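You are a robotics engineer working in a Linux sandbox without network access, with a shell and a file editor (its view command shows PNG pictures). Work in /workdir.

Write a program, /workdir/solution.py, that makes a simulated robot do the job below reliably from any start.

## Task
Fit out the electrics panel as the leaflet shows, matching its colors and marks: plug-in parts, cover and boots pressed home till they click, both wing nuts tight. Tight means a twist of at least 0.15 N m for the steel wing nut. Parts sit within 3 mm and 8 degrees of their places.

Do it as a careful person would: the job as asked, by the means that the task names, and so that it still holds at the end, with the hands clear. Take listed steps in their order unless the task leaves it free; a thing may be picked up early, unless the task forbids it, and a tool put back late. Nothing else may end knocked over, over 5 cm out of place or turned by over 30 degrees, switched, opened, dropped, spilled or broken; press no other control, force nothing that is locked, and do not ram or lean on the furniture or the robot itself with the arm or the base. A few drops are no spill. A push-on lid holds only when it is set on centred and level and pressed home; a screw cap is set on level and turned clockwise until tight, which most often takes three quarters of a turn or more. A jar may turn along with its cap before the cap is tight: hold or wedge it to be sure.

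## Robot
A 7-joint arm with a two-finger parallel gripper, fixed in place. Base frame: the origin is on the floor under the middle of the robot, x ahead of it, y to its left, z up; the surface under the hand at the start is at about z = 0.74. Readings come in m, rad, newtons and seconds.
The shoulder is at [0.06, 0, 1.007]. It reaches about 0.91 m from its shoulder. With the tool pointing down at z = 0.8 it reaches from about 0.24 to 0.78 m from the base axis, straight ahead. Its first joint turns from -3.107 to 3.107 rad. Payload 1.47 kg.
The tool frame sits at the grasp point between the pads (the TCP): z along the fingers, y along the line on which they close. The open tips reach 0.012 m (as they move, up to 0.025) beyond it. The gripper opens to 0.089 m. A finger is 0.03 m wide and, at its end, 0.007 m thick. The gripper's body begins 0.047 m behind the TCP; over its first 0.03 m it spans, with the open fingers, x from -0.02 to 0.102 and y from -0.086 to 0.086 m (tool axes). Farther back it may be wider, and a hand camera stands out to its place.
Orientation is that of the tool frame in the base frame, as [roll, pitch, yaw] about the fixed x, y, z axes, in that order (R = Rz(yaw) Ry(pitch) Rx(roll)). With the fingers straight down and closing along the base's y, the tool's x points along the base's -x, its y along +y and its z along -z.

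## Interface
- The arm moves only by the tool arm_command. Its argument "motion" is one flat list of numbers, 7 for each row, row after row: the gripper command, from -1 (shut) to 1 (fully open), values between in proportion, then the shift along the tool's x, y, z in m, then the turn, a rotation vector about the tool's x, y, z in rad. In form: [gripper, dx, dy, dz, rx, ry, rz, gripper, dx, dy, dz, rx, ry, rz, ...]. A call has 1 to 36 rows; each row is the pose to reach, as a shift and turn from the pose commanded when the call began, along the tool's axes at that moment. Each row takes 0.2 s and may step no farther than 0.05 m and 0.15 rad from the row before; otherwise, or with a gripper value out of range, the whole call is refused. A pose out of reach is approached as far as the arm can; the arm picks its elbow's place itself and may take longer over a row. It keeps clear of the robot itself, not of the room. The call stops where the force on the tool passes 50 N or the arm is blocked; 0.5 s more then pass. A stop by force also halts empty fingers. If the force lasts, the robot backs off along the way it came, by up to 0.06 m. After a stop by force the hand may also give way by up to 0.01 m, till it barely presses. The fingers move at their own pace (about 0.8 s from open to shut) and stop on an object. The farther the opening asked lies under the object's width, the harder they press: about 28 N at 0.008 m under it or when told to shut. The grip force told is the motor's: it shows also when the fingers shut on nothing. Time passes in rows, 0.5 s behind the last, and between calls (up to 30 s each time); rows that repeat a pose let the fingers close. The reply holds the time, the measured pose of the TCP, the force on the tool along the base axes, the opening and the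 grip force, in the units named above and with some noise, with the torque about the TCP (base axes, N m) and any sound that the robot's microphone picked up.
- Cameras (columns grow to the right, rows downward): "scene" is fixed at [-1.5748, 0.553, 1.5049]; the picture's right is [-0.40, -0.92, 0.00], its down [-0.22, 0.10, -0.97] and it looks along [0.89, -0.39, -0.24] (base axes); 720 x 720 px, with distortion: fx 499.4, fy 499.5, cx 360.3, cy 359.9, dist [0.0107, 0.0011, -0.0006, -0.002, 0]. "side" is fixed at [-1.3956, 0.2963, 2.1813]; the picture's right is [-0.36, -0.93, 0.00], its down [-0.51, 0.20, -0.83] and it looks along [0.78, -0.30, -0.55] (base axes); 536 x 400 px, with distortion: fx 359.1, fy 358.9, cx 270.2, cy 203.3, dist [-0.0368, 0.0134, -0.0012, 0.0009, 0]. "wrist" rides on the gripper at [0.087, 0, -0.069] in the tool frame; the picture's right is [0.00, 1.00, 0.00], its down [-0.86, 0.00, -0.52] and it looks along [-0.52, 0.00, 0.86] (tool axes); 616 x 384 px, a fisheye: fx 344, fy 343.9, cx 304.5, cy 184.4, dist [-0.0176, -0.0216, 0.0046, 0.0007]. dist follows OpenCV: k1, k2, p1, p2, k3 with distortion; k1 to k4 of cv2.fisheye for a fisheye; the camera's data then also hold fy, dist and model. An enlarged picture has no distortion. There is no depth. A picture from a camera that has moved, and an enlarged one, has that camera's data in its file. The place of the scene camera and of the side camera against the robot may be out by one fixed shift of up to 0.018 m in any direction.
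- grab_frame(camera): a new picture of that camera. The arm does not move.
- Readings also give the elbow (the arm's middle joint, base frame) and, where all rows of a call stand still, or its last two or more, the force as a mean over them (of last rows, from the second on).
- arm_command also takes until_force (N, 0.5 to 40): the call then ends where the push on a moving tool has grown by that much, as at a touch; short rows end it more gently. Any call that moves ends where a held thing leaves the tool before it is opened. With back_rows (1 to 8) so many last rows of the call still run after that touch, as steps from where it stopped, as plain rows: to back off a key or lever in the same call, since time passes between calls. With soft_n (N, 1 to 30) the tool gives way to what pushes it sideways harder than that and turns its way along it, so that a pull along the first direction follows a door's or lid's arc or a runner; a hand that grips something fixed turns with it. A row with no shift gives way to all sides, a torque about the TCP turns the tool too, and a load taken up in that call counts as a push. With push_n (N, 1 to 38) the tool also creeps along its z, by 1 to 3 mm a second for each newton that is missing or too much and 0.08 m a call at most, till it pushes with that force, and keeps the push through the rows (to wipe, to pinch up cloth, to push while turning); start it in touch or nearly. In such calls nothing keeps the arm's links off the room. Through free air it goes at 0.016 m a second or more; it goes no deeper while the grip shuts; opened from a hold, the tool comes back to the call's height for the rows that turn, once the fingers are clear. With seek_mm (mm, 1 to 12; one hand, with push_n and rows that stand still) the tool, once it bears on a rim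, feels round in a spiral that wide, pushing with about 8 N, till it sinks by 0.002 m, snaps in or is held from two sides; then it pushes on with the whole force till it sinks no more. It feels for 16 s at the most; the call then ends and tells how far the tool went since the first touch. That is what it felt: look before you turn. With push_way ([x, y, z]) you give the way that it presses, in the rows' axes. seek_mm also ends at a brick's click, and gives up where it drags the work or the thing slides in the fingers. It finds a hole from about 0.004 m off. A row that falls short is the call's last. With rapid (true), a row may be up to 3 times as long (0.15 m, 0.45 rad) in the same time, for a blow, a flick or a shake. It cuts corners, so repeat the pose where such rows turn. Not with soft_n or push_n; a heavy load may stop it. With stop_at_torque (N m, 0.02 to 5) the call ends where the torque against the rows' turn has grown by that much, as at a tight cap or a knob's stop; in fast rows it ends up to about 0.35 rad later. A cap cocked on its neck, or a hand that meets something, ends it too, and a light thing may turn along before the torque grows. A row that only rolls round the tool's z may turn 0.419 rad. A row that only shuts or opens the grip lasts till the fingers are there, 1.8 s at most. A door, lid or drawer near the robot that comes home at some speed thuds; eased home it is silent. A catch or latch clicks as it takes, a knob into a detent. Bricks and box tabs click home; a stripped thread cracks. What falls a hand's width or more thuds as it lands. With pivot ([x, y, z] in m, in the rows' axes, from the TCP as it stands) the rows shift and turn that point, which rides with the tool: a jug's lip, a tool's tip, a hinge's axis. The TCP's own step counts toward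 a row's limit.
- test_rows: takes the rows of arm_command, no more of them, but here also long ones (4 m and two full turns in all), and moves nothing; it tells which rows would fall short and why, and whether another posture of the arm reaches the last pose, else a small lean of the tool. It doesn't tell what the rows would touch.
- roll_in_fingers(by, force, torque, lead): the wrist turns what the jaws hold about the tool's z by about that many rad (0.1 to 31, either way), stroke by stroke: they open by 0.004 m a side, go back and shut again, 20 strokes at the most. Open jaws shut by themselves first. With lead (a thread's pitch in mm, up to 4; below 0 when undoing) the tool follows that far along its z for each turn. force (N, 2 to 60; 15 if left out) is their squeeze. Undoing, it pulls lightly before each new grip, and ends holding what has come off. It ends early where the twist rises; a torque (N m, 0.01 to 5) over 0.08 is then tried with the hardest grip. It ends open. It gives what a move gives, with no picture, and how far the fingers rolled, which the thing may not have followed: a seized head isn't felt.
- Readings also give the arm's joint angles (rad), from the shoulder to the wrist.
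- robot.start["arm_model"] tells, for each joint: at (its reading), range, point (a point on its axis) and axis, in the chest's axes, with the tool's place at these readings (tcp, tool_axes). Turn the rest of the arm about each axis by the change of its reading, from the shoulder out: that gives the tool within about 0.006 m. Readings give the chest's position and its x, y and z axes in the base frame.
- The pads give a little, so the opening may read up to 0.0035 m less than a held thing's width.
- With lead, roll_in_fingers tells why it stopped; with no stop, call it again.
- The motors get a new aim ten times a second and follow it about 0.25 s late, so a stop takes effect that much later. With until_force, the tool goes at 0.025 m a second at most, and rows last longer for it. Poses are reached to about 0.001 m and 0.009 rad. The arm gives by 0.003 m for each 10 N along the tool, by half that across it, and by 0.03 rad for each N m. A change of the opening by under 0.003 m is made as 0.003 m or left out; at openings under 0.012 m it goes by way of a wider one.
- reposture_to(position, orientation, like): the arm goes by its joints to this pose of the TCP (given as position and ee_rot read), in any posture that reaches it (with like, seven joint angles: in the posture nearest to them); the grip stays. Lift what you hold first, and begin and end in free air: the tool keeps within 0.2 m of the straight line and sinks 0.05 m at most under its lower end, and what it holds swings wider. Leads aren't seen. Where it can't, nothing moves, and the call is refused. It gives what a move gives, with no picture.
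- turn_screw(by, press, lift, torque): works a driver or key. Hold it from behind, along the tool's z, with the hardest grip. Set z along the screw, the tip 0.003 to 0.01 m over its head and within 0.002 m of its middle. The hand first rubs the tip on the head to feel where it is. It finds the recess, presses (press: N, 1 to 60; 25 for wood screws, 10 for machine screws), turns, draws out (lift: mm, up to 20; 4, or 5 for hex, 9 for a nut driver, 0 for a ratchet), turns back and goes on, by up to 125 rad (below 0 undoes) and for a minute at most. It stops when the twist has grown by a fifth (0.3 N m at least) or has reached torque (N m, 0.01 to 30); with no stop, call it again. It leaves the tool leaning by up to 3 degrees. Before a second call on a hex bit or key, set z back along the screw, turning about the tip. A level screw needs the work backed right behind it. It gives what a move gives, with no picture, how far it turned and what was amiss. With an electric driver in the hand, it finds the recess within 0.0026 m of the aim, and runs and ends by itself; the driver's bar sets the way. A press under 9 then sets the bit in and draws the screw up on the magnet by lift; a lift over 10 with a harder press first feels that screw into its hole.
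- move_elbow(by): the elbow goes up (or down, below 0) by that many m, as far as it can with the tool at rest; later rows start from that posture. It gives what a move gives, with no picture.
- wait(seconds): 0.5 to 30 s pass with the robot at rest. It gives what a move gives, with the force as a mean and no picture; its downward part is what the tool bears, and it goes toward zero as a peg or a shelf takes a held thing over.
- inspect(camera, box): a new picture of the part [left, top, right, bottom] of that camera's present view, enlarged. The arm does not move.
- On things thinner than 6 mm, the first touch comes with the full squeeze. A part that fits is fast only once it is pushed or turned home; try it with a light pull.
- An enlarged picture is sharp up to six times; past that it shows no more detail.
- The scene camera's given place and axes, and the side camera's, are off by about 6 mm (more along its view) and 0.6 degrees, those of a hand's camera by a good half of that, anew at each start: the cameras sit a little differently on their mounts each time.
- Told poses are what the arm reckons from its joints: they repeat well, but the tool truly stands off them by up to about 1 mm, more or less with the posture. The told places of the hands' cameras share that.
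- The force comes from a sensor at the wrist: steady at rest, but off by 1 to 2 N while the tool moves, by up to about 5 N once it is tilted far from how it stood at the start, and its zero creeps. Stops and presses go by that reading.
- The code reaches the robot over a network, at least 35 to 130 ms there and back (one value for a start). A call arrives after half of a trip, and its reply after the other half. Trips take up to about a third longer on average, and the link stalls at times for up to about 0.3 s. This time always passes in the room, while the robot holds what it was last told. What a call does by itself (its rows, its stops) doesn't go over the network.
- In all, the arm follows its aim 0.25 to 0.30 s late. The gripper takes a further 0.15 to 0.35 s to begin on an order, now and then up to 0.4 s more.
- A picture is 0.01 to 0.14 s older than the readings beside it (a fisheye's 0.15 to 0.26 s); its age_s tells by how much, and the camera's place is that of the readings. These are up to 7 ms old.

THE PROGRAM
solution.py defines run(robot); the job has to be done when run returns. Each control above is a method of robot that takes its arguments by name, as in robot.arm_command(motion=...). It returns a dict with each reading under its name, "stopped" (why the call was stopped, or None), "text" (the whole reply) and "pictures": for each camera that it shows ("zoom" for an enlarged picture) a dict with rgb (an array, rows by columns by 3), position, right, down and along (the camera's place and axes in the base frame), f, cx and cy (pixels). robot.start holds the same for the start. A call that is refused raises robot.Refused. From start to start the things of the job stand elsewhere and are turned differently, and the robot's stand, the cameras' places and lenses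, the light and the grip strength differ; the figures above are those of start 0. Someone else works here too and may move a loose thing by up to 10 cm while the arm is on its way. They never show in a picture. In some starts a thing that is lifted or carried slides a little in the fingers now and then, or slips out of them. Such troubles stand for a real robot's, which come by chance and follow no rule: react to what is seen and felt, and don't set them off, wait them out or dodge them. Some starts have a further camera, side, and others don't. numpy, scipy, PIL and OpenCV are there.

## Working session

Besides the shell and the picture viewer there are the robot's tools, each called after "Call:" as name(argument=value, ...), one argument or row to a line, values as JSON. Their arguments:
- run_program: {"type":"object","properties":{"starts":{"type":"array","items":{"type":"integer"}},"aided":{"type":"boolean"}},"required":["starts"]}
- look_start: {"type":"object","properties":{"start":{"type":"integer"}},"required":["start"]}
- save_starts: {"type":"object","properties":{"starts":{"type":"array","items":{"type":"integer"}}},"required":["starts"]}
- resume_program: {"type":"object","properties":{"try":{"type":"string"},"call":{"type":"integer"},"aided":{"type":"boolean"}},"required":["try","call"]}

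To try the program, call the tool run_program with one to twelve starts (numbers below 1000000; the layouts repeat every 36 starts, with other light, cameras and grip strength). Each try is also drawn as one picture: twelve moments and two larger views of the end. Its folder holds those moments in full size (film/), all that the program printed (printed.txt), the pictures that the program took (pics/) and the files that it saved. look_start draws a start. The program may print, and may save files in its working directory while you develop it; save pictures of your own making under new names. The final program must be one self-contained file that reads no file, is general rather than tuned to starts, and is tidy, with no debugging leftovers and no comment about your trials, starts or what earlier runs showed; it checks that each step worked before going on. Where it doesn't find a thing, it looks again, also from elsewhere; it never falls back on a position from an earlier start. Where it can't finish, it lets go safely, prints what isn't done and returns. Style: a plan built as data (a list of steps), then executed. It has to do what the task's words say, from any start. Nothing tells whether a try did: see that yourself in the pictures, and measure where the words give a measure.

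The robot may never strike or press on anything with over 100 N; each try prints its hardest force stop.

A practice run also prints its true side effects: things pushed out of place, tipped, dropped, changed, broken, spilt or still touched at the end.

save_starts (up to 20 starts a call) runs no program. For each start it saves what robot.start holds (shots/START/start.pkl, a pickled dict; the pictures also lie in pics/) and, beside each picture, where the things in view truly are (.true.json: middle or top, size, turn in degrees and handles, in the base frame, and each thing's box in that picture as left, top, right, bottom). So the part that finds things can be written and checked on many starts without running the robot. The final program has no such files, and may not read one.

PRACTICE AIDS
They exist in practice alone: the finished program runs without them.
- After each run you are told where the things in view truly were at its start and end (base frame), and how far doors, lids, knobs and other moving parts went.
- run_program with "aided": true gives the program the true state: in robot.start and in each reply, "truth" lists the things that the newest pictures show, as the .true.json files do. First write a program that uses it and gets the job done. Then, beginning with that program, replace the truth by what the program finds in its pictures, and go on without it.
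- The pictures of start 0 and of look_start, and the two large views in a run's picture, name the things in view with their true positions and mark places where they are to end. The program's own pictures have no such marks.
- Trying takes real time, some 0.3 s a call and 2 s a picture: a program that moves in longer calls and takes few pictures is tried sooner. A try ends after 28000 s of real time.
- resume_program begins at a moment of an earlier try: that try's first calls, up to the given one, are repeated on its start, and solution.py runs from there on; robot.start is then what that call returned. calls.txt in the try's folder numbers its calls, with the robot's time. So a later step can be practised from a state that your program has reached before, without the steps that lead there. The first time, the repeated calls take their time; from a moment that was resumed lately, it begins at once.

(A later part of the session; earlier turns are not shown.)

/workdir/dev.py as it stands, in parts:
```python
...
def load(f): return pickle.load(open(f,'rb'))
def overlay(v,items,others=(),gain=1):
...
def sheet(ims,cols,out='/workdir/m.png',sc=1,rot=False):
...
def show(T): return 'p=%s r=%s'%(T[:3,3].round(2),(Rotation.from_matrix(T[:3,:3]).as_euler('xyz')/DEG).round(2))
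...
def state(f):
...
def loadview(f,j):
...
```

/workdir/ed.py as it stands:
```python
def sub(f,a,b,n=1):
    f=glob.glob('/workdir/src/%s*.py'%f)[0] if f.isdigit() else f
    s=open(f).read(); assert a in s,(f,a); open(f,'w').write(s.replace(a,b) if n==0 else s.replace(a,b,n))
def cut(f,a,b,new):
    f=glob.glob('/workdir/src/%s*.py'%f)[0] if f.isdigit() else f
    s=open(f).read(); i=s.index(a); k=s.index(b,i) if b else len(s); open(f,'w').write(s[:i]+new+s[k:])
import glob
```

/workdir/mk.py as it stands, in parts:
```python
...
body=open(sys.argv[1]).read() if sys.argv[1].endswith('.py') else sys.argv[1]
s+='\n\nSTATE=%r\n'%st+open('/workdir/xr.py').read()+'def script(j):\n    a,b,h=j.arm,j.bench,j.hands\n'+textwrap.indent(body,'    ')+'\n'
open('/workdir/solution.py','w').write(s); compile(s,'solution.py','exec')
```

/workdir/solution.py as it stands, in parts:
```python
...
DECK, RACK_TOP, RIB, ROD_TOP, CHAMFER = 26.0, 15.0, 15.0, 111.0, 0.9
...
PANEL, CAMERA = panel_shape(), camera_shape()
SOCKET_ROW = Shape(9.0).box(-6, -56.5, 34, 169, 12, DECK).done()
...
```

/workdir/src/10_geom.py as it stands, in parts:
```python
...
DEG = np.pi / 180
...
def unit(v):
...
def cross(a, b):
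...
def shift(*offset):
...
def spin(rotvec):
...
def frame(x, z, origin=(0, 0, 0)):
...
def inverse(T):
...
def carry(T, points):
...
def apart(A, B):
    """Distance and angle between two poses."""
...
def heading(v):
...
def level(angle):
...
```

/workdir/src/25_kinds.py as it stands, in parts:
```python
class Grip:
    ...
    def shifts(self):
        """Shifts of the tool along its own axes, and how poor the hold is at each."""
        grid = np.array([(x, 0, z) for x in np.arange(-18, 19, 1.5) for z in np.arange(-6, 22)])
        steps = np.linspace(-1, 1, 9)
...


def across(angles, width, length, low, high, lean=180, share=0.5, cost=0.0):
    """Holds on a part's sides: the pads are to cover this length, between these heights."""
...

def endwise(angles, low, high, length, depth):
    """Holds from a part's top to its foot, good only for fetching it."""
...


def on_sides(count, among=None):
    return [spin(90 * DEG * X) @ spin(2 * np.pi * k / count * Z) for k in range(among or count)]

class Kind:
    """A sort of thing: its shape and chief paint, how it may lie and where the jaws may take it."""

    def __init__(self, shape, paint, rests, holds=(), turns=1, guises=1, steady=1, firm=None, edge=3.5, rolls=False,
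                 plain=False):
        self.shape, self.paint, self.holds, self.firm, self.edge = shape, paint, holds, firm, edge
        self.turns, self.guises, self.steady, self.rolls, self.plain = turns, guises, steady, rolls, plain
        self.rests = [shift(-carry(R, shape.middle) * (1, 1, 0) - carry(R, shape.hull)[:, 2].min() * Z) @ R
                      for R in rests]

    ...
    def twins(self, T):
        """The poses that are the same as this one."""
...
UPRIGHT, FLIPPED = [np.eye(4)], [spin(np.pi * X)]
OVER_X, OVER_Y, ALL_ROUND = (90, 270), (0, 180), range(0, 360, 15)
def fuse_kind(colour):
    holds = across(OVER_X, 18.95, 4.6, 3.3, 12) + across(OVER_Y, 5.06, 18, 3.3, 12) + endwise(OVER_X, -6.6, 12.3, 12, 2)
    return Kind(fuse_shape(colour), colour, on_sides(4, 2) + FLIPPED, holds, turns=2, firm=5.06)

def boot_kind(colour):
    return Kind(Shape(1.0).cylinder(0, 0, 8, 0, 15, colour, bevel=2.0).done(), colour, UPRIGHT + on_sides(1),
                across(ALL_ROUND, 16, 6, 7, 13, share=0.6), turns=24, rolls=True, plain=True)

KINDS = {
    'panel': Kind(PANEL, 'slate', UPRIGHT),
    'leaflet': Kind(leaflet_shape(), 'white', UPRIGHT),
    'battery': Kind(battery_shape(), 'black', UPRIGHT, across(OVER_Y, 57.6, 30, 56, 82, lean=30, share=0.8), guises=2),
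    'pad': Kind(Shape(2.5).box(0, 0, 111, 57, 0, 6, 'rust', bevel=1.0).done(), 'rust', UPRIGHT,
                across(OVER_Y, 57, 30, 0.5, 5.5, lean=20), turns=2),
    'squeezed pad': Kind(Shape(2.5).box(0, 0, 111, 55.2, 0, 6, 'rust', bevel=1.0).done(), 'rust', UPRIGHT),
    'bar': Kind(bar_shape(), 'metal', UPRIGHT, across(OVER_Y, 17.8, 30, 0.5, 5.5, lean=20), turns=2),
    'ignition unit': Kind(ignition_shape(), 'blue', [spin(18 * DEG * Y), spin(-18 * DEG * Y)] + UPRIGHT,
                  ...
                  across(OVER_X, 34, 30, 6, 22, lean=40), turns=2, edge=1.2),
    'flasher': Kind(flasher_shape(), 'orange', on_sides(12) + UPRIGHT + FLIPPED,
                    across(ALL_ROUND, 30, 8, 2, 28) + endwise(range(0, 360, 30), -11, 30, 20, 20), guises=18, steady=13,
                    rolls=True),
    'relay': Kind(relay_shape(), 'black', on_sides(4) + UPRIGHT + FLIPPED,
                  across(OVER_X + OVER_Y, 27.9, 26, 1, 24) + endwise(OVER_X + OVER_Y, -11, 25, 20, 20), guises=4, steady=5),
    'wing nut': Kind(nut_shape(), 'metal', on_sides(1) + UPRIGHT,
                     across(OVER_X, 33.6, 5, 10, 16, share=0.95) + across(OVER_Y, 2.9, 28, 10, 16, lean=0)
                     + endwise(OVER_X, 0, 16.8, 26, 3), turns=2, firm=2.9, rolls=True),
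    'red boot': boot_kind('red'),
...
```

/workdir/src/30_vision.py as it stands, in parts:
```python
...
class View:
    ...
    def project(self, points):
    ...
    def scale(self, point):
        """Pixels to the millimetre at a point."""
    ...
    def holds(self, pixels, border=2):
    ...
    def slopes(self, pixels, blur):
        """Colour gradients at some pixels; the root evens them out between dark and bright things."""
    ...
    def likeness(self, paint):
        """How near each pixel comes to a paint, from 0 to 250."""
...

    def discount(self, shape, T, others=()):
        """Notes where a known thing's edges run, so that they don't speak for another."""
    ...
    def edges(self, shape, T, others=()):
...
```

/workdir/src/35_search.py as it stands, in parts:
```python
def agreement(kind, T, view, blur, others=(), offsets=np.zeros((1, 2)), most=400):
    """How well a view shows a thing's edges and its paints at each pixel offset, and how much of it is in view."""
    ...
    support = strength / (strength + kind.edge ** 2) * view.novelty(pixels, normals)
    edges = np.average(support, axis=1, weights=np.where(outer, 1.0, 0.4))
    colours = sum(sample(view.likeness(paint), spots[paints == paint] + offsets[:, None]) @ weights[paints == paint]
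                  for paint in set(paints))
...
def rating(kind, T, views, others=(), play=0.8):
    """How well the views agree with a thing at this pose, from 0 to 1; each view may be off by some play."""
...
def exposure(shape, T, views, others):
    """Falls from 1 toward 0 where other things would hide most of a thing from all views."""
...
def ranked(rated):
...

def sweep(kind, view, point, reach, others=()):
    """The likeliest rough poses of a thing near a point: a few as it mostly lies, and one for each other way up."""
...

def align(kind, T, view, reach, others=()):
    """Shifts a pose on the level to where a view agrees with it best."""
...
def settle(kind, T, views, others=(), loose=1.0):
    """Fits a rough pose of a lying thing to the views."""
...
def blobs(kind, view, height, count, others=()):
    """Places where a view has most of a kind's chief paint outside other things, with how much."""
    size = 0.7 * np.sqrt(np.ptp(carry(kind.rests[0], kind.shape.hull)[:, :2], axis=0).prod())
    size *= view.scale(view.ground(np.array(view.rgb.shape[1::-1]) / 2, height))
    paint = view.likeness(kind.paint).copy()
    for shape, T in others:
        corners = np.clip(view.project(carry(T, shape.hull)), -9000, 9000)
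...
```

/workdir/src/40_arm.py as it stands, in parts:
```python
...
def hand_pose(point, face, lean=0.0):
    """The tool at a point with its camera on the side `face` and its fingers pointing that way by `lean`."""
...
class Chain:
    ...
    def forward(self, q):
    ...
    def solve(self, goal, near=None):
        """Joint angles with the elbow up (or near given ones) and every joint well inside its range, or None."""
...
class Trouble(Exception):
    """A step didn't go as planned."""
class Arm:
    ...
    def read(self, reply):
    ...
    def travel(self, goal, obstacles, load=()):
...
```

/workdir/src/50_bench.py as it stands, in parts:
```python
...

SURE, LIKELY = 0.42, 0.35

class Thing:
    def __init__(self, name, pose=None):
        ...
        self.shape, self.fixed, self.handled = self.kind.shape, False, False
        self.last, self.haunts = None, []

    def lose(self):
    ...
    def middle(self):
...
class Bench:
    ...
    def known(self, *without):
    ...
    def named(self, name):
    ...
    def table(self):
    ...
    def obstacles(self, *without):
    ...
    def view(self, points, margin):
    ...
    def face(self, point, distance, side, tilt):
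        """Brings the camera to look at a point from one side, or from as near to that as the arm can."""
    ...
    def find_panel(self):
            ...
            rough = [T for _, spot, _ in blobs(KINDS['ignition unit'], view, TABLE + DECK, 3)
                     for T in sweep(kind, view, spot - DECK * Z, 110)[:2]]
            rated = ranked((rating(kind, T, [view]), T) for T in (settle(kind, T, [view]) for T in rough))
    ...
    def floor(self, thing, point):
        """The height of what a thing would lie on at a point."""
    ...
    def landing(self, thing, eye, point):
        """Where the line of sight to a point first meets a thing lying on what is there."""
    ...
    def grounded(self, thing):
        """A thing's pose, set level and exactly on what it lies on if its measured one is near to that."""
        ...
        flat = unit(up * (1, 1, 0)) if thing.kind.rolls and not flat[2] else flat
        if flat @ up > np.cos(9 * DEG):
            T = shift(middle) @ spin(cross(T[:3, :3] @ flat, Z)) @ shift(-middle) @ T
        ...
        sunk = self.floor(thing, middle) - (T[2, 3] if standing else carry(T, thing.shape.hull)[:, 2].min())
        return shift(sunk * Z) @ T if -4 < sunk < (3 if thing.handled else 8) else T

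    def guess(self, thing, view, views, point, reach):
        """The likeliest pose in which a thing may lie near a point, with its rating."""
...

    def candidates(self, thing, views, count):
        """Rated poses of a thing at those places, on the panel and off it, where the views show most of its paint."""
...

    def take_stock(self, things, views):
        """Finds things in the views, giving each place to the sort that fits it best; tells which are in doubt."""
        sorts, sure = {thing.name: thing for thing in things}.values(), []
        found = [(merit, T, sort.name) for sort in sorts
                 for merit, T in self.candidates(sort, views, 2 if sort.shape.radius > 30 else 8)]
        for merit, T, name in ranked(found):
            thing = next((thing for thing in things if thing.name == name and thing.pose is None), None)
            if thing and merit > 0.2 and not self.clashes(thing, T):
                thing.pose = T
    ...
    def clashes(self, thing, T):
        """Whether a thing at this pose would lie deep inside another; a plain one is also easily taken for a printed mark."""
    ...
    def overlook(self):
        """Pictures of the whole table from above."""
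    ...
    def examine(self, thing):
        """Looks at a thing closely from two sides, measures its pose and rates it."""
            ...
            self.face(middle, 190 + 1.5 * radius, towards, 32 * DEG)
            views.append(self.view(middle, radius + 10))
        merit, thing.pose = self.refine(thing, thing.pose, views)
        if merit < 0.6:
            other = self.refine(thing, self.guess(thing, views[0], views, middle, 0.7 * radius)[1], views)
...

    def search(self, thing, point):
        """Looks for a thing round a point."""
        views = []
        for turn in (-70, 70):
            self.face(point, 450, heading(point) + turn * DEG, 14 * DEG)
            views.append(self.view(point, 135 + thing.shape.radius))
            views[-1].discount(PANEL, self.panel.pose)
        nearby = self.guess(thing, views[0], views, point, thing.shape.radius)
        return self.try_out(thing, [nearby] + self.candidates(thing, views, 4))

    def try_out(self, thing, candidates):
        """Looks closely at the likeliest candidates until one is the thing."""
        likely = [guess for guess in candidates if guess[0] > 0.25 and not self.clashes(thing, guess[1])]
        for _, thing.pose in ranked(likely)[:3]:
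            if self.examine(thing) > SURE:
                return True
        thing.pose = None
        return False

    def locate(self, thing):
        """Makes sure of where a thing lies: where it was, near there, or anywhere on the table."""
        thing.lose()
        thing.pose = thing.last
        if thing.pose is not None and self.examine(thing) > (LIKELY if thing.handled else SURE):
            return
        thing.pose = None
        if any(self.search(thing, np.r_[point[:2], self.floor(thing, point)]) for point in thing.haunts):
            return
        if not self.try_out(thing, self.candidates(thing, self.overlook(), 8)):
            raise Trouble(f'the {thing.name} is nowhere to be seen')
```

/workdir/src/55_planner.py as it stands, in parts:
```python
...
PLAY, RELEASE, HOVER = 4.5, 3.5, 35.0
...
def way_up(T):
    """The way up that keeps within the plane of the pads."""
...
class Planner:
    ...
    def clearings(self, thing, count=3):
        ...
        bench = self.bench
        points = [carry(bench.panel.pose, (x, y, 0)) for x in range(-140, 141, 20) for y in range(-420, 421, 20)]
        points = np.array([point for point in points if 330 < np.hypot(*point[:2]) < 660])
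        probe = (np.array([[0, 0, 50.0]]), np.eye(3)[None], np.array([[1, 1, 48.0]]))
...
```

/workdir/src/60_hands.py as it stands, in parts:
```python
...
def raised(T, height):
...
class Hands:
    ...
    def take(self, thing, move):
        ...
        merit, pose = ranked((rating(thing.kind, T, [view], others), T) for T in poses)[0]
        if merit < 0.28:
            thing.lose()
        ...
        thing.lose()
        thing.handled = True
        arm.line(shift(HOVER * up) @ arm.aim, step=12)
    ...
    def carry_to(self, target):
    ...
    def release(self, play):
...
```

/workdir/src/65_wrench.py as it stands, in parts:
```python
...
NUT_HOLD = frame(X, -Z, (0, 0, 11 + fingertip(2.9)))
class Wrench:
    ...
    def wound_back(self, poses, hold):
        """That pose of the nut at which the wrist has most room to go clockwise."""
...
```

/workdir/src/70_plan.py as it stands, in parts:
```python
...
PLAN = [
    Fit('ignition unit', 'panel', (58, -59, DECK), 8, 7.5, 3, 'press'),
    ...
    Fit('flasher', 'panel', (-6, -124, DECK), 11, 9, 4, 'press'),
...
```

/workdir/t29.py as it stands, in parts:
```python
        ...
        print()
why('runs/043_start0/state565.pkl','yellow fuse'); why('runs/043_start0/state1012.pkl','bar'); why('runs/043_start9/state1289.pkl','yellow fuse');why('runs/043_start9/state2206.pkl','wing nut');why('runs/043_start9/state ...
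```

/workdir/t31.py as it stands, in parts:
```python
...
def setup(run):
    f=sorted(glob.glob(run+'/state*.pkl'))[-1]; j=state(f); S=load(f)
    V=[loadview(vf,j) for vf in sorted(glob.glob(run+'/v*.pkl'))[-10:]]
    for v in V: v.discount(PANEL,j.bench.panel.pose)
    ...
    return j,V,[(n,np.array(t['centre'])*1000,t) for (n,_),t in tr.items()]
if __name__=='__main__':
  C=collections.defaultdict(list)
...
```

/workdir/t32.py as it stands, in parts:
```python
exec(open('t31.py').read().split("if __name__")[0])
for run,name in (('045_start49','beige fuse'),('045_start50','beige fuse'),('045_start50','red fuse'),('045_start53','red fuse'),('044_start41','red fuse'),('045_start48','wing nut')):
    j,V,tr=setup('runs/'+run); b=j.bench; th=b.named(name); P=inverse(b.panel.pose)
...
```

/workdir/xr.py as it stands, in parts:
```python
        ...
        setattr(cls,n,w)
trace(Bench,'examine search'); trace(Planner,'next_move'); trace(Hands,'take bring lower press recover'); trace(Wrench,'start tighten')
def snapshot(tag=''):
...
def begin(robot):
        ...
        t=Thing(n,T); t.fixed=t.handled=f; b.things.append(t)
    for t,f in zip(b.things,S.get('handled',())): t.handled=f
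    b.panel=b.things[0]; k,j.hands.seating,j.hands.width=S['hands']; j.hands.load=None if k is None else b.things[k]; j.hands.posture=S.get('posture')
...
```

```bash
cd /workdir; python3 - <<'E'
s=open('t31.py').read().replace("sorted(glob.glob(run+'/v*.pkl'))[-10:]","sorted(glob.glob(run+'/v*.pkl'))[7:17]").replace("sorted(glob.glob(run+'/state*.pkl'))[-1]","max(glob.glob(run+'/state*.pkl'),key=lambda f:int(f.split('state')[1][:-4]))")
open('t31.py','w').write(s)
E
cat > t34.py <<'E'
exec(open('t31.py').read().split("if __name__")[0])
def crops(V,th,T,c,n=2,w=45):
    out=[]
    for v in sorted(V,key=lambda v:np.abs(v.project(c)-308).max())[:n]:
        x,y=v.project(c).astype(int)
        if not v.holds(v.project(c),1): out.append(np.zeros((5,5,3),np.uint8)); continue
        im=cv2.resize(np.pad(v.rgb,((w,w),(w,w),(0,0)))[y:y+2*w,x:x+2*w,::-1],None,fx=3,fy=3,interpolation=cv2.INTER_CUBIC)
        for q in v.edges(th.shape,T)[1][::2]: cv2.circle(im,tuple(np.round(((q-(x-w,y-w))*3+1)*8).astype(int)),8,(255,0,255),-1,cv2.LINE_AA,3)
        out.append(im)
    return out
ims=[]
for run,name in (('046_start55','green fuse'),('046_start59','red fuse'),('046_start59','wing nut'),('046_start61','red fuse'),('047_start63','white fuse'),('047_start64','wing nut'),('047_start65','yellow fuse')):
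    j,V,tr=setup('runs/'+run); b=j.bench; th=b.named(name); P=inverse(b.panel.pose)
    have=[t.middle() for t in b.known() if t.name==name]
    for t in b.things:
        if t.name==name: t.pose=None
    c=max([c for n,c,t in tr if n==name],key=lambda c:min([np.linalg.norm(c-h) for h in have]+[1e3]))
    v=min(V,key=lambda v:np.abs(v.project(c)-308).max()); m,T=b.guess(th,v,V,c,6); print(run,name,carry(P,c),'true %.2f'%m,show(P@T)); ims+=crops(V,th,T,c)
    print('    ',[(round(float(m),2),carry(P,T[:3,3]).round().tolist()) for m,T in b.candidates(th,V,8) if m>0.28 or np.linalg.norm(T[:3,3]-c)<20])
sheet(ims,4)
E
python3 t34.py
```

```text
046_start55 green fuse [ -11.18 -153.61    7.84] true 0.23 p=[ -13.14 -153.7     1.81] r=[91.44 -0.38 78.88]
     [(0.28, [-95.0, -14.0, 16.0]), (0.26, [-13.0, -153.0, 2.0]), (0.32, [-167.0, -258.0, 11.0]), (0.33, [-164.0, -321.0, 11.0])]
046_start59 red fuse [104.33 -44.28   6.66] true 0.37 p=[103.71 -43.42   8.99] r=[89.59 -0.77  5.43]
     [(0.46, [-95.0, -40.0, 16.0]), (0.37, [104.0, -43.0, 9.0]), (0.3, [29.0, 26.0, 19.0]), (0.29, [-83.0, -71.0, 16.0]), (0.29, [89.0, 29.0, 19.0]), (0.33, [92.0, 29.0, 19.0])]
046_start59 wing nut [-107.87  115.78    5.76] true 0.58 p=[-108.17  121.96    5.86] r=[87.86  0.59  1.66]
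     [(0.73, [-112.0, 258.0, 7.0])]
046_start61 red fuse [ 16.43 -59.79  14.31] true 0.37 p=[ 15.66 -65.46  15.25] r=[-105.31  -86.28   50.19]
     [(0.38, [-97.0, -27.0, 16.0]), (0.34, [17.0, -65.0, 16.0]), (0.37, [23.0, 23.0, 18.0]), (0.32, [9.0, -55.0, 16.0]), (0.33, [92.0, 30.0, 19.0])]
047_start63 white fuse [-103.31 -138.52    5.92] true 0.54 p=[-103.37 -134.61    3.95] r=[92.68  1.27 10.11]
     [(0.54, [-103.0, -135.0, 4.0]), (0.41, [-94.0, -110.0, 16.0]), (0.29, [-55.0, -13.0, 35.0]), (0.29, [-67.0, -312.0, 10.0]), (0.57, [-166.0, -360.0, 9.0]), (0.53, [-165.0, -317.0, 10.0])]
047_start64 wing nut [-112.81  140.6     6.08] true 0.53 p=[-111.19  148.53    6.26] r=[ 88.19  -1.62 -15.87]
     [(0.29, [-78.0, -76.0, 26.0]), (0.64, [-56.0, 194.0, 7.0])]
047_start65 yellow fuse [-102.31  -83.07    6.18] true 0.40 p=[-105.03  -79.68    8.01] r=[91.14  0.61  0.85]
     [(0.35, [-93.0, -57.0, 16.0]), (0.39, [-105.0, -79.0, 3.0]), (0.37, [-103.0, -77.0, 2.0])]
```

View /workdir/m.png

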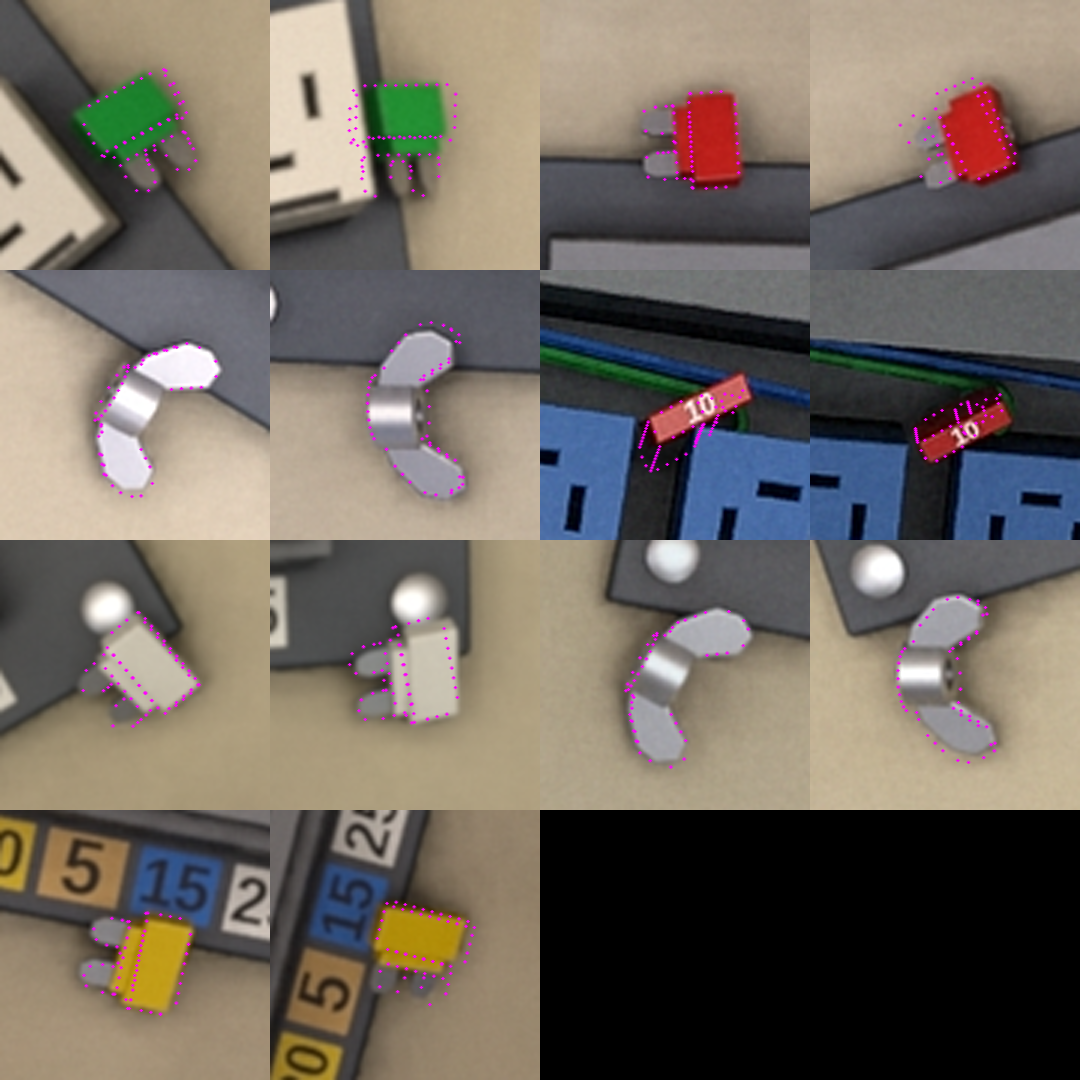

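```bash
cd /workdir; cat > e.py <<'E'
exec(open('/workdir/ed.py').read())
sub('35',"""    edges = np.average(support, axis=1, weights=np.where(outer, 1.0, 0.4))
""","""    shares = np.where(outer, 1.0, 0.4)[:, None] * (normals @ np.linalg.eigh(normals.T @ normals)[1]) ** 2
    edges = np.sqrt((support @ shares.sum(1) / shares.sum()) * (support @ shares / (shares.sum(0) + 1e-9)).min(1))
""")
cut('35','def sweep(','def align','''def sweep(kind, view, ground, reach, others=()):
    """The likeliest rough poses of a thing on a patch of ground, with their odds: a few usual ones and one of each odd sort."""
    grain = kind.shape.radius / 11
    steps = np.arange(-(reach // grain), reach // grain + 1) * grain
    moves = np.array([(x, y, 0) for x in steps for y in steps]) @ ground[:3, :3].T
    middle = carry(ground, kind.rests[0][2, 3] * Z)
    offsets = view.project(middle + moves) - view.project(middle)
    found = collections.defaultdict(list)
    for index, rest in enumerate(kind.rests):
        turns = kind.turns if abs(rest[2, 2]) > 0.99 else 1
        for yaw in np.arange(0, 360 / turns, 12 if turns < 12 else 360):
            T = ground @ spin(yaw * DEG * Z) @ rest
            edges, colours = agreement(kind, T, view, 0.7 * grain, others, offsets, most=70)[0]
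            merit = edges * np.sqrt(colours)
            found[index if index >= kind.usual else 0].append((merit.max(), shift(moves[merit.argmax()]) @ T))
    return [(0.8 if odd else 1.0, T) for odd, poses in found.items() for _, T in ranked(poses)[:1 if odd else 3]]


''')
sub('50',"for T in sweep(kind, view, spot - DECK * Z, 110)[:2]]","for _, T in sweep(kind, view, shift(spot - DECK * Z), 110)[:2]]")
cut('50','    def guess','    def candidates','''    def grounds(self, thing, point):
        """What a thing near a point may lie on: each level that is there, and a ramp where it can lean on a low edge."""
        ways = np.array([X, Y, -X, -Y]) @ self.panel.pose[:3, :3].T
        floors = np.array([self.floor(thing, point + 8 * way) for way in ways]).round(1)
        grounds = [shift(*point[:2], floor) for floor in set(floors)]
        if 3 < np.ptp(floors) < 8:
            uphill = unit((floors - floors.min()) @ ways)
            grounds.append(shift(*point[:2], floors.max() - 2) @ spin(24 * DEG * cross(uphill, Z)))
        return grounds

    def guess(self, thing, view, views, point, reach):
        """The likeliest pose in which a thing may lie near a point, with its rating."""
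        kind, others = thing.kind, self.others(thing)
        views = [v for v in views if v.holds(v.project(point), -thing.shape.radius * v.scale(point) / 2)]
        poses = [(odds, settle(kind, T, views, others, 5.0 if len(views) > 1 else 0.5))
                 for ground in self.grounds(thing, point) for odds, T in sweep(kind, view, ground, reach, others)]
        return ranked((odds * rating(kind, T, views, others) * exposure(kind.shape, T, views, others), T)
                      for odds, T in poses)[0]

''')
sub('25',"""rests, holds=(), turns=1, guises=1, steady=1, firm=None, edge=3.5, rolls=False,
                 plain=False):""","""rests, holds=(), odd=(), turns=1, guises=1, steady=1, firm=None, edge=3.5,
                 rolls=False, plain=False):""")
sub('25',"""        self.rests = [shift(""","""        self.usual = len(rests)
        self.rests = [shift(""")
sub('25',"for R in rests]","for R in (*rests, *odd)]")
sub('25',"colour, on_sides(4, 2) + FLIPPED, holds, turns=2","colour, on_sides(1), holds, on_sides(4)[1:2] + UPRIGHT + FLIPPED, turns=2")
sub('25',"""colour, UPRIGHT + on_sides(1),
                across(ALL_ROUND, 16, 6, 7, 13, share=0.6), turns""","""colour, UPRIGHT,
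                across(ALL_ROUND, 16, 6, 7, 13, share=0.6), on_sides(1), turns""")
sub('25',"on_sides(12) + UPRIGHT + FLIPPED,","on_sides(12),")
sub('25',"-11, 30, 20, 20), guises=18, steady=13,\n                    rolls=True)","-11, 30, 20, 20), UPRIGHT + FLIPPED,\n                    guises=18, steady=13, rolls=True)")
sub('25',"on_sides(4) + UPRIGHT + FLIPPED,","on_sides(4),")
sub('25',"-11, 25, 20, 20), guises=4","-11, 25, 20, 20), UPRIGHT + FLIPPED,\n                  guises=4")
sub('25',"on_sides(1) + UPRIGHT,\n                     across(OVER_X, 33.6","on_sides(1),\n                     across(OVER_X, 33.6")
sub('25',"0, 16.8, 26, 3), turns=2","0, 16.8, 26, 3), UPRIGHT, turns=2")
cut('25','def on_sides','\n\nclass Kind','''def on_sides(count):
    return [spin(90 * DEG * X) @ spin(2 * np.pi * k / count * Z) for k in range(count)]
''')
sub('30',"    def discount(","""    def busyness(self, scale):
        \"\"\"How near each pixel is to edges that no known thing accounts for, from 0 to 250.\"\"\"
        if 'busy' not in self.layers:
            pixels = np.dstack(np.meshgrid(*(np.arange(0, size, 2) for size in self.rgb.shape[1::-1])))
            strength = sum((slope ** 2).sum(-1) for slope in self.slopes(pixels, 0.5 * scale))
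            fresh = strength / (strength + 30) * (self.lines[::2, ::2] == 100).all(-1)
            near = np.clip(cv2.GaussianBlur(np.float32(fresh), (0, 0), 1.5 * scale) / 0.3, 0, 1)
            self.layers['busy'] = cv2.resize(np.uint8(250 * near ** 2), self.rgb.shape[1::-1])
        return self.layers['busy']

    def discount(""")
sub('35',"""    size = 0.7 * np.sqrt(np.ptp(carry(kind.rests[0], kind.shape.hull)[:, :2], axis=0).prod())
    size *= view.scale(view.ground(np.array(view.rgb.shape[1::-1]) / 2, height))
    paint = view.likeness(kind.paint).copy()
""","""    scale = view.scale(view.ground(np.array(view.rgb.shape[1::-1]) / 2, height))
    size = 0.7 * scale * np.sqrt(np.ptp(carry(kind.rests[0], kind.shape.hull)[:, :2], axis=0).prod())
    paint = view.likeness(kind.paint).copy()
    if kind.shape.radius < 20:
        paint = cv2.multiply(paint, view.busyness(scale), scale=1 / 250)
""")
sub('50',"""            views.append(self.view(middle, radius + 10))
""","""            views.append(self.view(middle, radius + 10))
            views[-1].discount(PANEL, self.panel.pose)
""")
E
python3 e.py; python3 -c "
exec(open('dev.py').read()); print({n:round(k.shape.radius,1) for n,k in KINDS.items()})"; sed -i 's/^sheet(ims,4)/pass/' t34.py; python3 t34.py
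cat > t36.py <<'E'
exec(open('dev.py').read())
R=collections.defaultdict(list); run='runs/043_start0'; j=state(run+'/state565.pkl')
for f in sorted(glob.glob(run+'/v*.pkl'))[17:]:
    v=loadview(f,j)
    if len(v.fits)!=1: continue
    m,n,T=v.fits[0]; new=rating(KINDS[n],T,[v]); R[n.split()[-1]].append((m,new))
for n,a in R.items(): a=np.array(a); print(n,len(a),'old',np.percentile(a[:,0],[0,10,50]),'new',np.percentile(a[:,1],[0,10,50]))
E
python3 t36.py
```

```text
{'panel': np.float64(191.8), 'leaflet': np.float64(270.5), 'battery': np.float64(78.1), 'pad': np.float64(62.5), 'squeezed pad': np.float64(62.1), 'bar': np.float64(82.3), 'ignition unit': np.float64(48.4), 'cover': np.float64(64.9), 'flasher': np.float64(25.4), 'relay': np.float64(26.7), 'wing nut': np.float64(17.5), 'red boot': np.float64(11.0), 'black boot': np.float64(11.0), 'rest': np.float64(98.9), 'rack': np.float64(93.8), 'cradle': np.float64(43.4), 'green fuse': np.float64(13.6), 'red fuse': np.float64(13.6), 'yellow fuse': np.float64(13.6), 'beige fuse': np.float64(13.6), 'blue fuse': np.float64(13.6), 'white fuse': np.float64(13.6)}
046_start55 green fuse [ -11.18 -153.61    7.84] true 0.23 p=[ -13.89 -155.18    5.84] r=[ 91.52 -24.72  85.07]
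     [(0.23, [-10.0, -150.0, 2.0]), (0.27, [-14.0, -154.0, 7.0]), (0.2, [-1.0, -154.0, 2.0])]
046_start59 red fuse [104.33 -44.28   6.66] true 0.37 p=[103.69 -43.09   9.5 ] r=[88.48 26.38  0.69]
     [(0.31, [-95.0, -40.0, 16.0]), (0.36, [102.0, -44.0, 9.0]), (0.29, [103.0, -44.0, 3.0])]
046_start59 wing nut [-107.87  115.78    5.76] true 0.54 p=[-108.38  121.86    5.58] r=[86.67  0.03  2.55]
     [(0.56, [-108.0, 122.0, 6.0]), (0.69, [-112.0, 258.0, 7.0])]
046_start61 red fuse [ 16.43 -59.79  14.31] true 0.40 p=[ 15.36 -62.18  12.  ] r=[ -6.3   -0.36 122.4 ]
     [(0.4, [15.0, -62.0, 12.0]), (0.4, [15.0, -62.0, 12.0]), (0.41, [-145.0, 312.0, 16.0])]
047_start63 white fuse [-103.31 -138.52    5.92] true 0.57 p=[-103.39 -134.94    6.85] r=[ 87.04 -27.92  10.34]
     [(0.57, [-103.0, -135.0, 7.0]), (0.37, [-163.0, -367.0, 7.0]), (0.42, [-60.0, 355.0, 9.0])]
047_start64 wing nut [-112.81  140.6     6.08] true 0.51 p=[-111.19  148.53    6.26] r=[ 88.19  -1.62 -15.87]
     [(0.55, [-110.0, 149.0, 8.0]), (0.62, [-56.0, 194.0, 7.0]), (0.5, [-111.0, 148.0, 6.0])]
047_start65 yellow fuse [-102.31  -83.07    6.18] true 0.40 p=[-104.55  -79.04    8.12] r=[89.79  0.02 -2.54]
     [(0.29, [-81.0, -47.0, 9.0]), (0.35, [-105.0, -80.0, 3.0]), (0.3, [52.0, -340.0, 3.0])]
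unit 3 old [0.31 0.35 0.49] new [0.3  0.34 0.49]
panel 34 old [0.19 0.23 0.46] new [0.   0.17 0.27]
relay 12 old [0.4  0.47 0.73] new [0.4  0.46 0.71]
flasher 3 old [0.61 0.63 0.69] new [0.52 0.53 0.59]
rack 21 old [0.63 0.63 0.66] new [0.57 0.58 0.67]
fuse 71 old [0.   0.19 0.53] new [0.   0.11 0.49]
cover 6 old [0.46 0.46 0.54] new [0.35 0.38 0.48]
pad 8 old [0.64 0.66 0.8 ] new [0.61 0.62 0.68]
battery 7 old [0.38 0.5  0.59] new [0.35 0.43 0.53]
bar 8 old [0.84 0.84 0.85] new [0.62 0.62 0.7 ]
nut 28 old [0.   0.4  0.51] new [0.   0.32 0.51]
boot 6 old [0.39 0.42 0.56] new [0.38 0.42 0.55]
```

```bash
cd /workdir; cat > e.py <<'E'
exec(open('/workdir/ed.py').read())
cut('50','        if flat @ up > np.cos(9 * DEG):','        return shift(sunk','''        level = flat @ up > np.cos(9 * DEG)
        if level:
            T = shift(middle) @ spin(cross(T[:3, :3] @ flat, Z)) @ shift(-middle) @ T
        foot = T[:3, 3] if thing.kind.firm and T[2, 2] > 0.98 else min(carry(T, thing.shape.hull), key=lambda point: point[2])
        sunk = self.floor(thing, middle if level else foot) - foot[2]
'''.replace('level','square'))
sub('50',"< sunk < (3 if thing.handled else 8) else T","< sunk < (8 if thing.shape.radius > 60 and not thing.handled else 3) else T")
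cut('50','    def search',None,'''    def search(self, thing, point):
        """Candidates for a thing round a point."""
        views = []
        for turn in (-70, 70):
            self.face(point, 450, heading(point) + turn * DEG, 14 * DEG)
            views.append(self.view(point, 135 + thing.shape.radius))
            views[-1].discount(PANEL, self.panel.pose)
        return [self.guess(thing, views[0], views, point, thing.shape.radius)] + self.candidates(thing, views, 6)

    def leads(self, thing):
        """Poses worth a close look: where a thing was, near there, and then anywhere on the table."""
        if thing.last is not None:
            yield thing.last
        for point in thing.haunts + [None]:
            found = self.candidates(thing, self.overlook(), 10) if point is None \\
                else self.search(thing, np.r_[point[:2], self.floor(thing, point)])
            yield from [T for merit, T in ranked(found) if merit > 0.18 and not self.clashes(thing, T)][:3]

    def locate(self, thing):
        """Makes sure of where a thing lies, settling for a faint likeness only when there is no better one."""
        thing.lose()
        seen = []
        for T in self.leads(thing):
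            if any(apart(T, other)[0] < 3 and apart(T, other)[1] < 0.3 for _, other in seen):
                continue
            thing.pose = T
            merit = self.examine(thing)
            seen.append((merit, thing.pose))
            if merit > (thing.enough if T is thing.last else SURE):
                return
            thing.pose = None
        if not seen or ranked(seen)[0][0] < FAINT:
            raise Trouble(f'the {thing.name} is nowhere to be seen')
        merit, thing.pose = ranked(seen)[0]
        thing.enough = 0.85 * merit
''')
sub('50',"SURE, LIKELY = 0.42, 0.35","SURE, LIKELY, FAINT = 0.4, 0.33, 0.26")
sub('50',"self.last, self.haunts = None, []","self.last, self.haunts, self.enough = None, [], SURE")
sub('60',"thing.handled = True","thing.handled, thing.enough = True, LIKELY")
sub('60',"if merit < 0.28:","if merit < 0.7 * thing.enough:")
sub('50',"if thing and merit > 0.2 and","if thing and merit > 0.18 and")
sub('/workdir/xr.py',"trace(Bench,'examine search')","trace(Bench,'examine search overlook')")
sub('/workdir/xr.py',"for t,f in zip(b.things,S.get('handled',())): t.handled=f","for t,f in zip(b.things,S.get('handled',())): t.handled=f; t.enough=LIKELY if f else SURE")
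E
python3 e.py; mkdir -p lay; cat >> t33.py <<'E'
    S=load(glob.glob(run+'/state*.pkl')[0]); S['things']=[(t.name,t.pose,t.fixed) for t in b.things]; S['handled']=[]; pickle.dump(S,open('lay/%02d.pkl'%(int(run[-2:])%36),'wb'))
E
(python3 t33.py '04[46]_*' > /tmp/a.txt 2>&1 & python3 t33.py '04[57]_*' > /tmp/b.txt 2>&1; wait) & sleep 570; cat /tmp/a.txt /tmp/b.txt
```

```text
start36 cpu75 [] doubt []
start37 cpu85 ['black boot[-157.  423.   -6.] t1/0 0.29'] doubt ['black boot 0.29']
start38 cpu80 [] doubt []
start39 cpu81 [] doubt []
start40 cpu82 [] doubt []
start41 cpu91 [] doubt ['red fuse 0.40']
start45 cpu79 [] doubt []
start46 cpu86 [] doubt []
start47 cpu80 [] doubt []
start48 cpu76 [] doubt []
start49 cpu76 ['moved? flasher 18 0.47'] doubt []
start50 cpu91 [] doubt []
```

```bash
cd /workdir; cat > t40.py <<'E'
# offline rehearsal of the whole plan: t40.py layouts...
exec(open('dev.py').read())
def desc(T): return 'L%d%s'%(round(np.arccos(np.clip(-T[2,2],-1,1))/DEG),'u' if T[2,0]>0.02 else 'd' if T[2,0]<-0.02 else '')+('R%d'%(np.arcsin(T[2,1])/DEG) if abs(T[2,1])>0.05 else '')
def ideal(j):
    a,b,h=j.arm,j.bench,j.hands; L=j.L=[]
    def go(T):
        q=a.chain.solve(T,a.joints)
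        if q is None: q=a.chain.solve(T)
        if q is None: raise Trouble('line out of reach')
        a.aim=a.pose=T; a.joints=q
    def rep(q,goal,depth=2): a.joints=q; a.aim=a.pose=a.chain.forward(q)[0]
    a.reposture=rep; a.line=lambda T,**k:go(T); a.confirm=lambda T:None
    def grip(o): a.opening=a.gap=o
    a.grip=grip; a.touch=lambda T,*x,**k:(go(T),3.0)[1]; a.push=lambda *x:True; a.clicked=lambda:False
    def examine(t):
        middle=t.middle(); lying=abs(t.pose[2,2])<0.7; side=heading(t.pose[:3,2] if lying else middle)
        for w in(side,side+100*DEG*np.sign(np.sin(heading(middle)-side)+1e-9)): b.face(middle,190+1.5*t.shape.radius,w,32*DEG)
        return 0.7
    b.examine=examine; b.locate=examine
    def take(t,m):
        goal=t.pose@m.hold; up=way_up(goal); a.grip(m.width+2*PLAY); a.travel(shift(HOVER*up)@goal,b.obstacles()); go(goal); a.grip(m.width); go(shift(HOVER*up)@goal)
        L.append('%.1f w%.0f %s>%s'%(m.cost,m.width,desc(goal),desc(m.spot.pose@m.hold))); j.cost=max(j.cost,m.cost)
        h.load,h.width,h.seating=t,m.width,inverse(m.hold); t.lose(); t.handled=True
    h.take=take; h.feel=lambda:None
    def lay(s): h.carry_to(raised(s.pose,14)); go(s.pose@inverse(h.seating)); h.release(PLAY)
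    def enter(seat,anchor,depth,inside,end,force): h.carry_to(raised(seat,depth+9)); go(raised(seat,max(end,0))@inverse(h.seating)); return seat
    h.lay,h.enter=lay,enter
    if hasattr(h,'nudge'):
        def nudge(t,n):
            a.grip(n.gap); a.travel(raised(n.hand,HOVER),b.obstacles()); go(n.hand); go(shift(n.way)@n.hand); go(raised(a.aim,HOVER)); t.pose=shift(n.way)@t.pose; L.append('NUDGE %s g%d %s'%(desc(n.hand),n.gap,n.way.round()))
        h.nudge=nudge
    w=j.wrench; w.start=lambda:L.append('J7 %.1f'%a.joints[6]); w.run_down=lambda z:None; w.tighten=lambda t:None; a.twist=lambda *x:True
    def grasp(nut):
        goal=w.wound_back(nut.kind.twins(nut.pose),NUT_HOLD)@NUT_HOLD; a.grip(16); a.travel(raised(goal,HOVER),b.obstacles()); go(goal); h.load,h.width,h.seating=nut,2.9,inverse(NUT_HOLD)
    w.grasp=grasp; j.persist=lambda f,*x:f(*x)
def rehearse(n,verbose=False):
    j=state('lay/%02d.pkl'%n); ideal(j); b=j.bench; P=inverse(b.panel.pose); t0=time.process_time(); out=[]
    for t in b.things[3:]:
        if t.pose is not None: t.pose=b.grounded(t)
    for k,s in enumerate(PLAN):
        j.L.clear(); j.cost=0; t=next((t for t in b.things if t.name==s.part and not t.fixed),None)
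        if isinstance(s,Fit) and t.pose is None: t.pose,t.fixed=j.seat(s),True; continue
        p=t and t.pose
        try: j.do(s); bad=''
        except Trouble as e:
            bad='FAIL '+str(e)[:22]
            if t: t.pose,t.fixed=j.seat(s),True
            j.hands.load=None; j.arm.aim=j.arm.pose=hand_pose((450,100,1100),0); j.arm.joints=j.arm.chain.solve(j.arm.aim)
        hops=len([l for l in j.L if l[0]!='J'])
        if bad or verbose or j.cost>9 or hops>(3 if s.part.endswith(('fuse','nut')) else 2) or any('NUDGE' in l for l in j.L):
            out.append('\n   %d %s %s r%.0f %s %s'%(k,s.part,'' if p is None else carry(P,p[:3,3]).round().astype(int),0 if p is None else np.hypot(p[0,3]-60,p[1,3]),' | '.join(j.L),bad))
    print('lay',n,'cpu%.0f'%(time.process_time()-t0),''.join(out),flush=True)
if __name__=='__main__':
    for n in sys.argv[1:]: rehearse(int(n.strip('v')),n.endswith('v'))
E
python3 t40.py 0v; cat /tmp/a.txt /tmp/b.txt | grep -v '\[\] doubt \[\]'
```

```text
lay 0 cpu21 
   0 ignition unit [ -55 -301    7] r530 0.1 w50 L0>L0 
   1 relay [ -70 -439   13] r593 2.5 w28 L20d>L70u | 0.1 w28 L0>L0 
   2 relay [  83 -285   13] r650 0.5 w28 L0>L0 | 2.7 w28 L70u>L20d 
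   3 relay [-147  -93   14] r382 2.7 w28 L20d>L70u 
   4 flasher [ -81 -215   15] r472 2.1 w30 L20d>L70u 
   5 green fuse [  32 -345    2] r628 1.2 w19 L0>L0 | 2.9 w19 L20d>L70u | 0.5 w5 L0>L0 
   6 red fuse [-208  -62    3] r320 1.2 w19 L0>L0 | 2.9 w19 L20d>L70u | 0.6 w5 L0>L0 
   7 yellow fuse [ 173 -319    2] r746  FAIL there is no way to gri
   8 beige fuse [ 178 -373    2] r772  FAIL there is no way to gri
   9 blue fuse [-149   72    3] r401 1.2 w19 L0>L0 | 2.9 w19 L20d>L70u | 0.6 w5 L0>L0 
   10 white fuse [  66 -412    2] r690 1.2 w19 L0>L0 | 2.9 w19 L20d>L70u | 0.6 w5 L0>L0 
   11 cover [164 -48   0] r692 0.2 w34 L0>L0 
   12 pad [ 59 414  16] r755 0.6 w57 L10d>L10d 
   13 battery [-95 224   1] r518 0.2 w58 L0>L0 
   14 bar [ 75 350  16] r729 1.6 w18 L10u>L10u | 1.1 w18 L0>L0 
   15 wing nut [145 252   7] r742 3.9 w17 L11u>L10u | 2.0 w34 L20d>L70u | 0.5 w3 L0>L0 | J7 -2.9 
   16 wing nut [-176    1    7] r357 0.2 w34 L3R2>L0 | 2.0 w34 L20d>L70u | 0.5 w3 L0>L0 | J7 -2.8 
   17 wing nut  r0  
   18 wing nut  r0  
   19 wing nut  r0  
   20 wing nut  r0  
   21 red boot [-138  -46    0] r390 0.1 w16 L0>L0 
   22 black boot [-168 -145    0] r370 0.1 w16 L0>L0 
start37 cpu85 ['black boot[-157.  423.   -6.] t1/0 0.29'] doubt ['black boot 0.29']
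start41 cpu91 [] doubt ['red fuse 0.40']
start49 cpu76 ['moved? flasher 18 0.47'] doubt []
```

```bash
cd /workdir; cat > e.py <<'E'
exec(open('/workdir/ed.py').read())
sub('25',"for z in np.arange(-6, 22)])","for z in np.arange(-6, 22, 0.5 if min(self.size) < 3 else 1)])")
cut('25','def endwise','def on_sides','''def endwise(angles, low, high, length, depth, aside=0.0, cost=3.0):
    """Holds from a part's top to its foot, good only for fetching it."""
    return [(frame(cross(side * Z, level(angle * DEG)), level(angle * DEG), (aside, 0, (low + high) / 2)),
             (length / 2, depth / 2), high - low, 70, 0.7, cost) for angle in angles for side in (1, -1)]


''')
cut('25','    holds = across(OVER_X, 18.95','    return Kind(fuse_shape','''    holds = across(OVER_X, 18.95, 4.6, 3.3, 12, share=0.3) + across(OVER_Y, 5.06, 18, 3.3, 12)
    for aside, length, cost in ((0, 12, 3.0), (4.6, 4, 5.0), (-4.6, 4, 5.0)):
        holds += endwise(OVER_X, -6.6, 12.3, length, 1, aside, cost)
''')
sub('25',"across(OVER_Y, 57, 30, 0.5, 5.5, lean=20)","across(OVER_Y, 57, 20, 0.5, 5.5, lean=40, share=0.35)")
sub('25',"across(OVER_Y, 17.8, 30, 0.5, 5.5, lean=20)","across(OVER_Y, 17.8, 20, 0.5, 5.5, lean=40, share=0.35)")
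sub('55',"points = [carry(bench.panel.pose, (x, y, 0)) for x in range(-140, 141, 20) for y in range(-420, 421, 20)]\n        points = np.array([point for point in points if 330 < np.hypot(*point[:2]) < 660])",
"points = [carry(bench.panel.pose, (x, y, 0)) for x in range(-140, 141, 20) for y in range(-420, 421, 20)]\n        points = np.array([(x, y, bench.table()) for x, y, _ in points if 350 < np.hypot(x, y) < 660])")
E
python3 e.py; sleep 240; cat /tmp/a.txt /tmp/b.txt | grep -v '\[\] doubt \[\]'; ls lay | wc -l
```

```text
start37 cpu85 ['black boot[-157.  423.   -6.] t1/0 0.29'] doubt ['black boot 0.29']
start41 cpu91 [] doubt ['red fuse 0.40']
start44 cpu89 ['MISSING cover'] doubt []
start49 cpu76 ['moved? flasher 18 0.47'] doubt []
20
```

```bash
cd /workdir; pkill -f t33.py; cat /tmp/a.txt /tmp/b.txt | grep -v '\[\] doubt \[\]' | tail -n +5; cat > e.py <<'E'
exec(open('/workdir/ed.py').read())
cut('50','    def candidates','    def take_stock','''    def places(self, thing, views, count):
        """The places, so many on the panel and so many off it, where the views show most of a thing's paint."""
        kind, places = thing.kind, []
        top = self.floor(thing, np.zeros(3)) + carry(kind.rests[0], kind.shape.hull)[:, 2].max() * 0.8
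        masks = [(other.shape, other.pose) for other in self.known(thing, self.panel)
                 if not thing.handled or other.kind.paint == kind.paint or other.shape.radius < 20]
        masks += [] if thing.handled else [(SOCKET_ROW, self.panel.pose)]
        spots = [(merit * (1 - np.abs(view.project(point) / view.rgb.shape[0] - 0.5).max() ** 4 * 8), point, bare, view)
                 for view in views for merit, point, bare in blobs(kind, view, top, 20, masks)]
        for _, point, bare, view in ranked(spots):
            x, y, _ = carry(inverse(self.panel.pose), point)
            inside = abs(x) < 108 and abs(y - 3) < 162
            near = any(np.linalg.norm(point - other) < 0.8 * kind.shape.radius for other, _ in places)
            if (inside or bare > 0.2) and not near and sum(inside == where for _, where in places) < count:
                places.append((point, inside))
                yield self.landing(thing, view.eye, point), view

    def candidates(self, thing, views, count, wanted=1):
        """Rated poses of a thing at the likely places, till there are as many plain sightings as are wanted."""
        found, plain = [], []
        for point, view in self.places(thing, views, count):
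            merit, T = self.guess(thing, view, views, point, 0.75 * thing.shape.radius)
            found.append((merit, T))
            if merit > 0.56 and not self.clashes(thing, T) and all(apart(T, other)[0] > 30 for other in plain):
                plain.append(T)
            if len(plain) == wanted:
                break
        return found

''')
cut('50','        sorts, sure =','        for merit, T, name in ranked','''        sorts, sure = {thing.name: thing for thing in things}, []
        found = [(merit, T, name) for name, sort in sorts.items() for merit, T in
                 self.candidates(sort, views, 3 if sort.shape.radius > 30 else 8, sum(t.name == name for t in things))]
''')
sub('50',"self.candidates(thing, self.overlook(), 10) if point","self.candidates(thing, self.overlook(), 10, 3) if point")
sub('50',"+ self.candidates(thing, views, 6)","+ self.candidates(thing, views, 6, 2)")
E
python3 e.py; cat > t37.py <<'E'
exec(open('t31.py').read().split("if __name__")[0])
ims=[]
for run,name in (('044_start37','black boot'),('044_start44','cover')):
    j,V,tr=setup('runs/'+run); b=j.bench; th=b.named(name); P=inverse(b.panel.pose); c=th.middle()
    for t in b.things:
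        if t.name==name or t.shape.radius<20: t.pose=None
    v=min(V,key=lambda v:np.abs(v.project(c)-308).max()); m,T=b.guess(th,v,V,c,6); print(run,name,carry(P,c),'true %.2f'%m,show(P@T),b.clashes(th,T))
    print('    ',[(round(float(m),2),carry(P,T[:3,3]).round().tolist()) for m,T in b.candidates(th,V,8)])
    ims+=[overlay(v,[(th.shape,T)]),cv2.cvtColor(v.likeness(th.kind.paint),cv2.COLOR_GRAY2BGR),cv2.cvtColor(v.busyness(2.0),cv2.COLOR_GRAY2BGR)]
sheet(ims,3,sc=0.6)
E
python3 t37.py
```

```text
Traceback (most recent call last):
  File "/workdir/t37.py", line 7, in <module>
    v=min(V,key=lambda v:np.abs(v.project(c)-308).max()); m,T=b.guess(th,v,V,c,6); print(run,name,carry(P,c),'true %.2f'%m,show(P@T),b.clashes(th,T))
                                                              ~~~~~~~^^^^^^^^^^^^
  File "/workdir/src/50_bench.py", line 160, in guess
    poses = [(odds, settle(kind, T, views, others, 5.0 if len(views) > 1 else 0.5))
                    ~~~~~~^^^^^^^^^^^^^^^^^^^^^^^^^^^^^^^^^^^^^^^^^^^^^^^^^^^^^^^^
  File "/workdir/src/35_search.py", line 70, in settle
    reaches = np.geomspace(2 * grain, max(0.5, 1.2 / max(view.scale(T[:3, 3]) for view in views)), 5)
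                                                     ~~~^^^^^^^^^^^^^^^^^^^^^^^^^^^^^^^^^^^^^^^^
ValueError: max() iterable argument is empty
```

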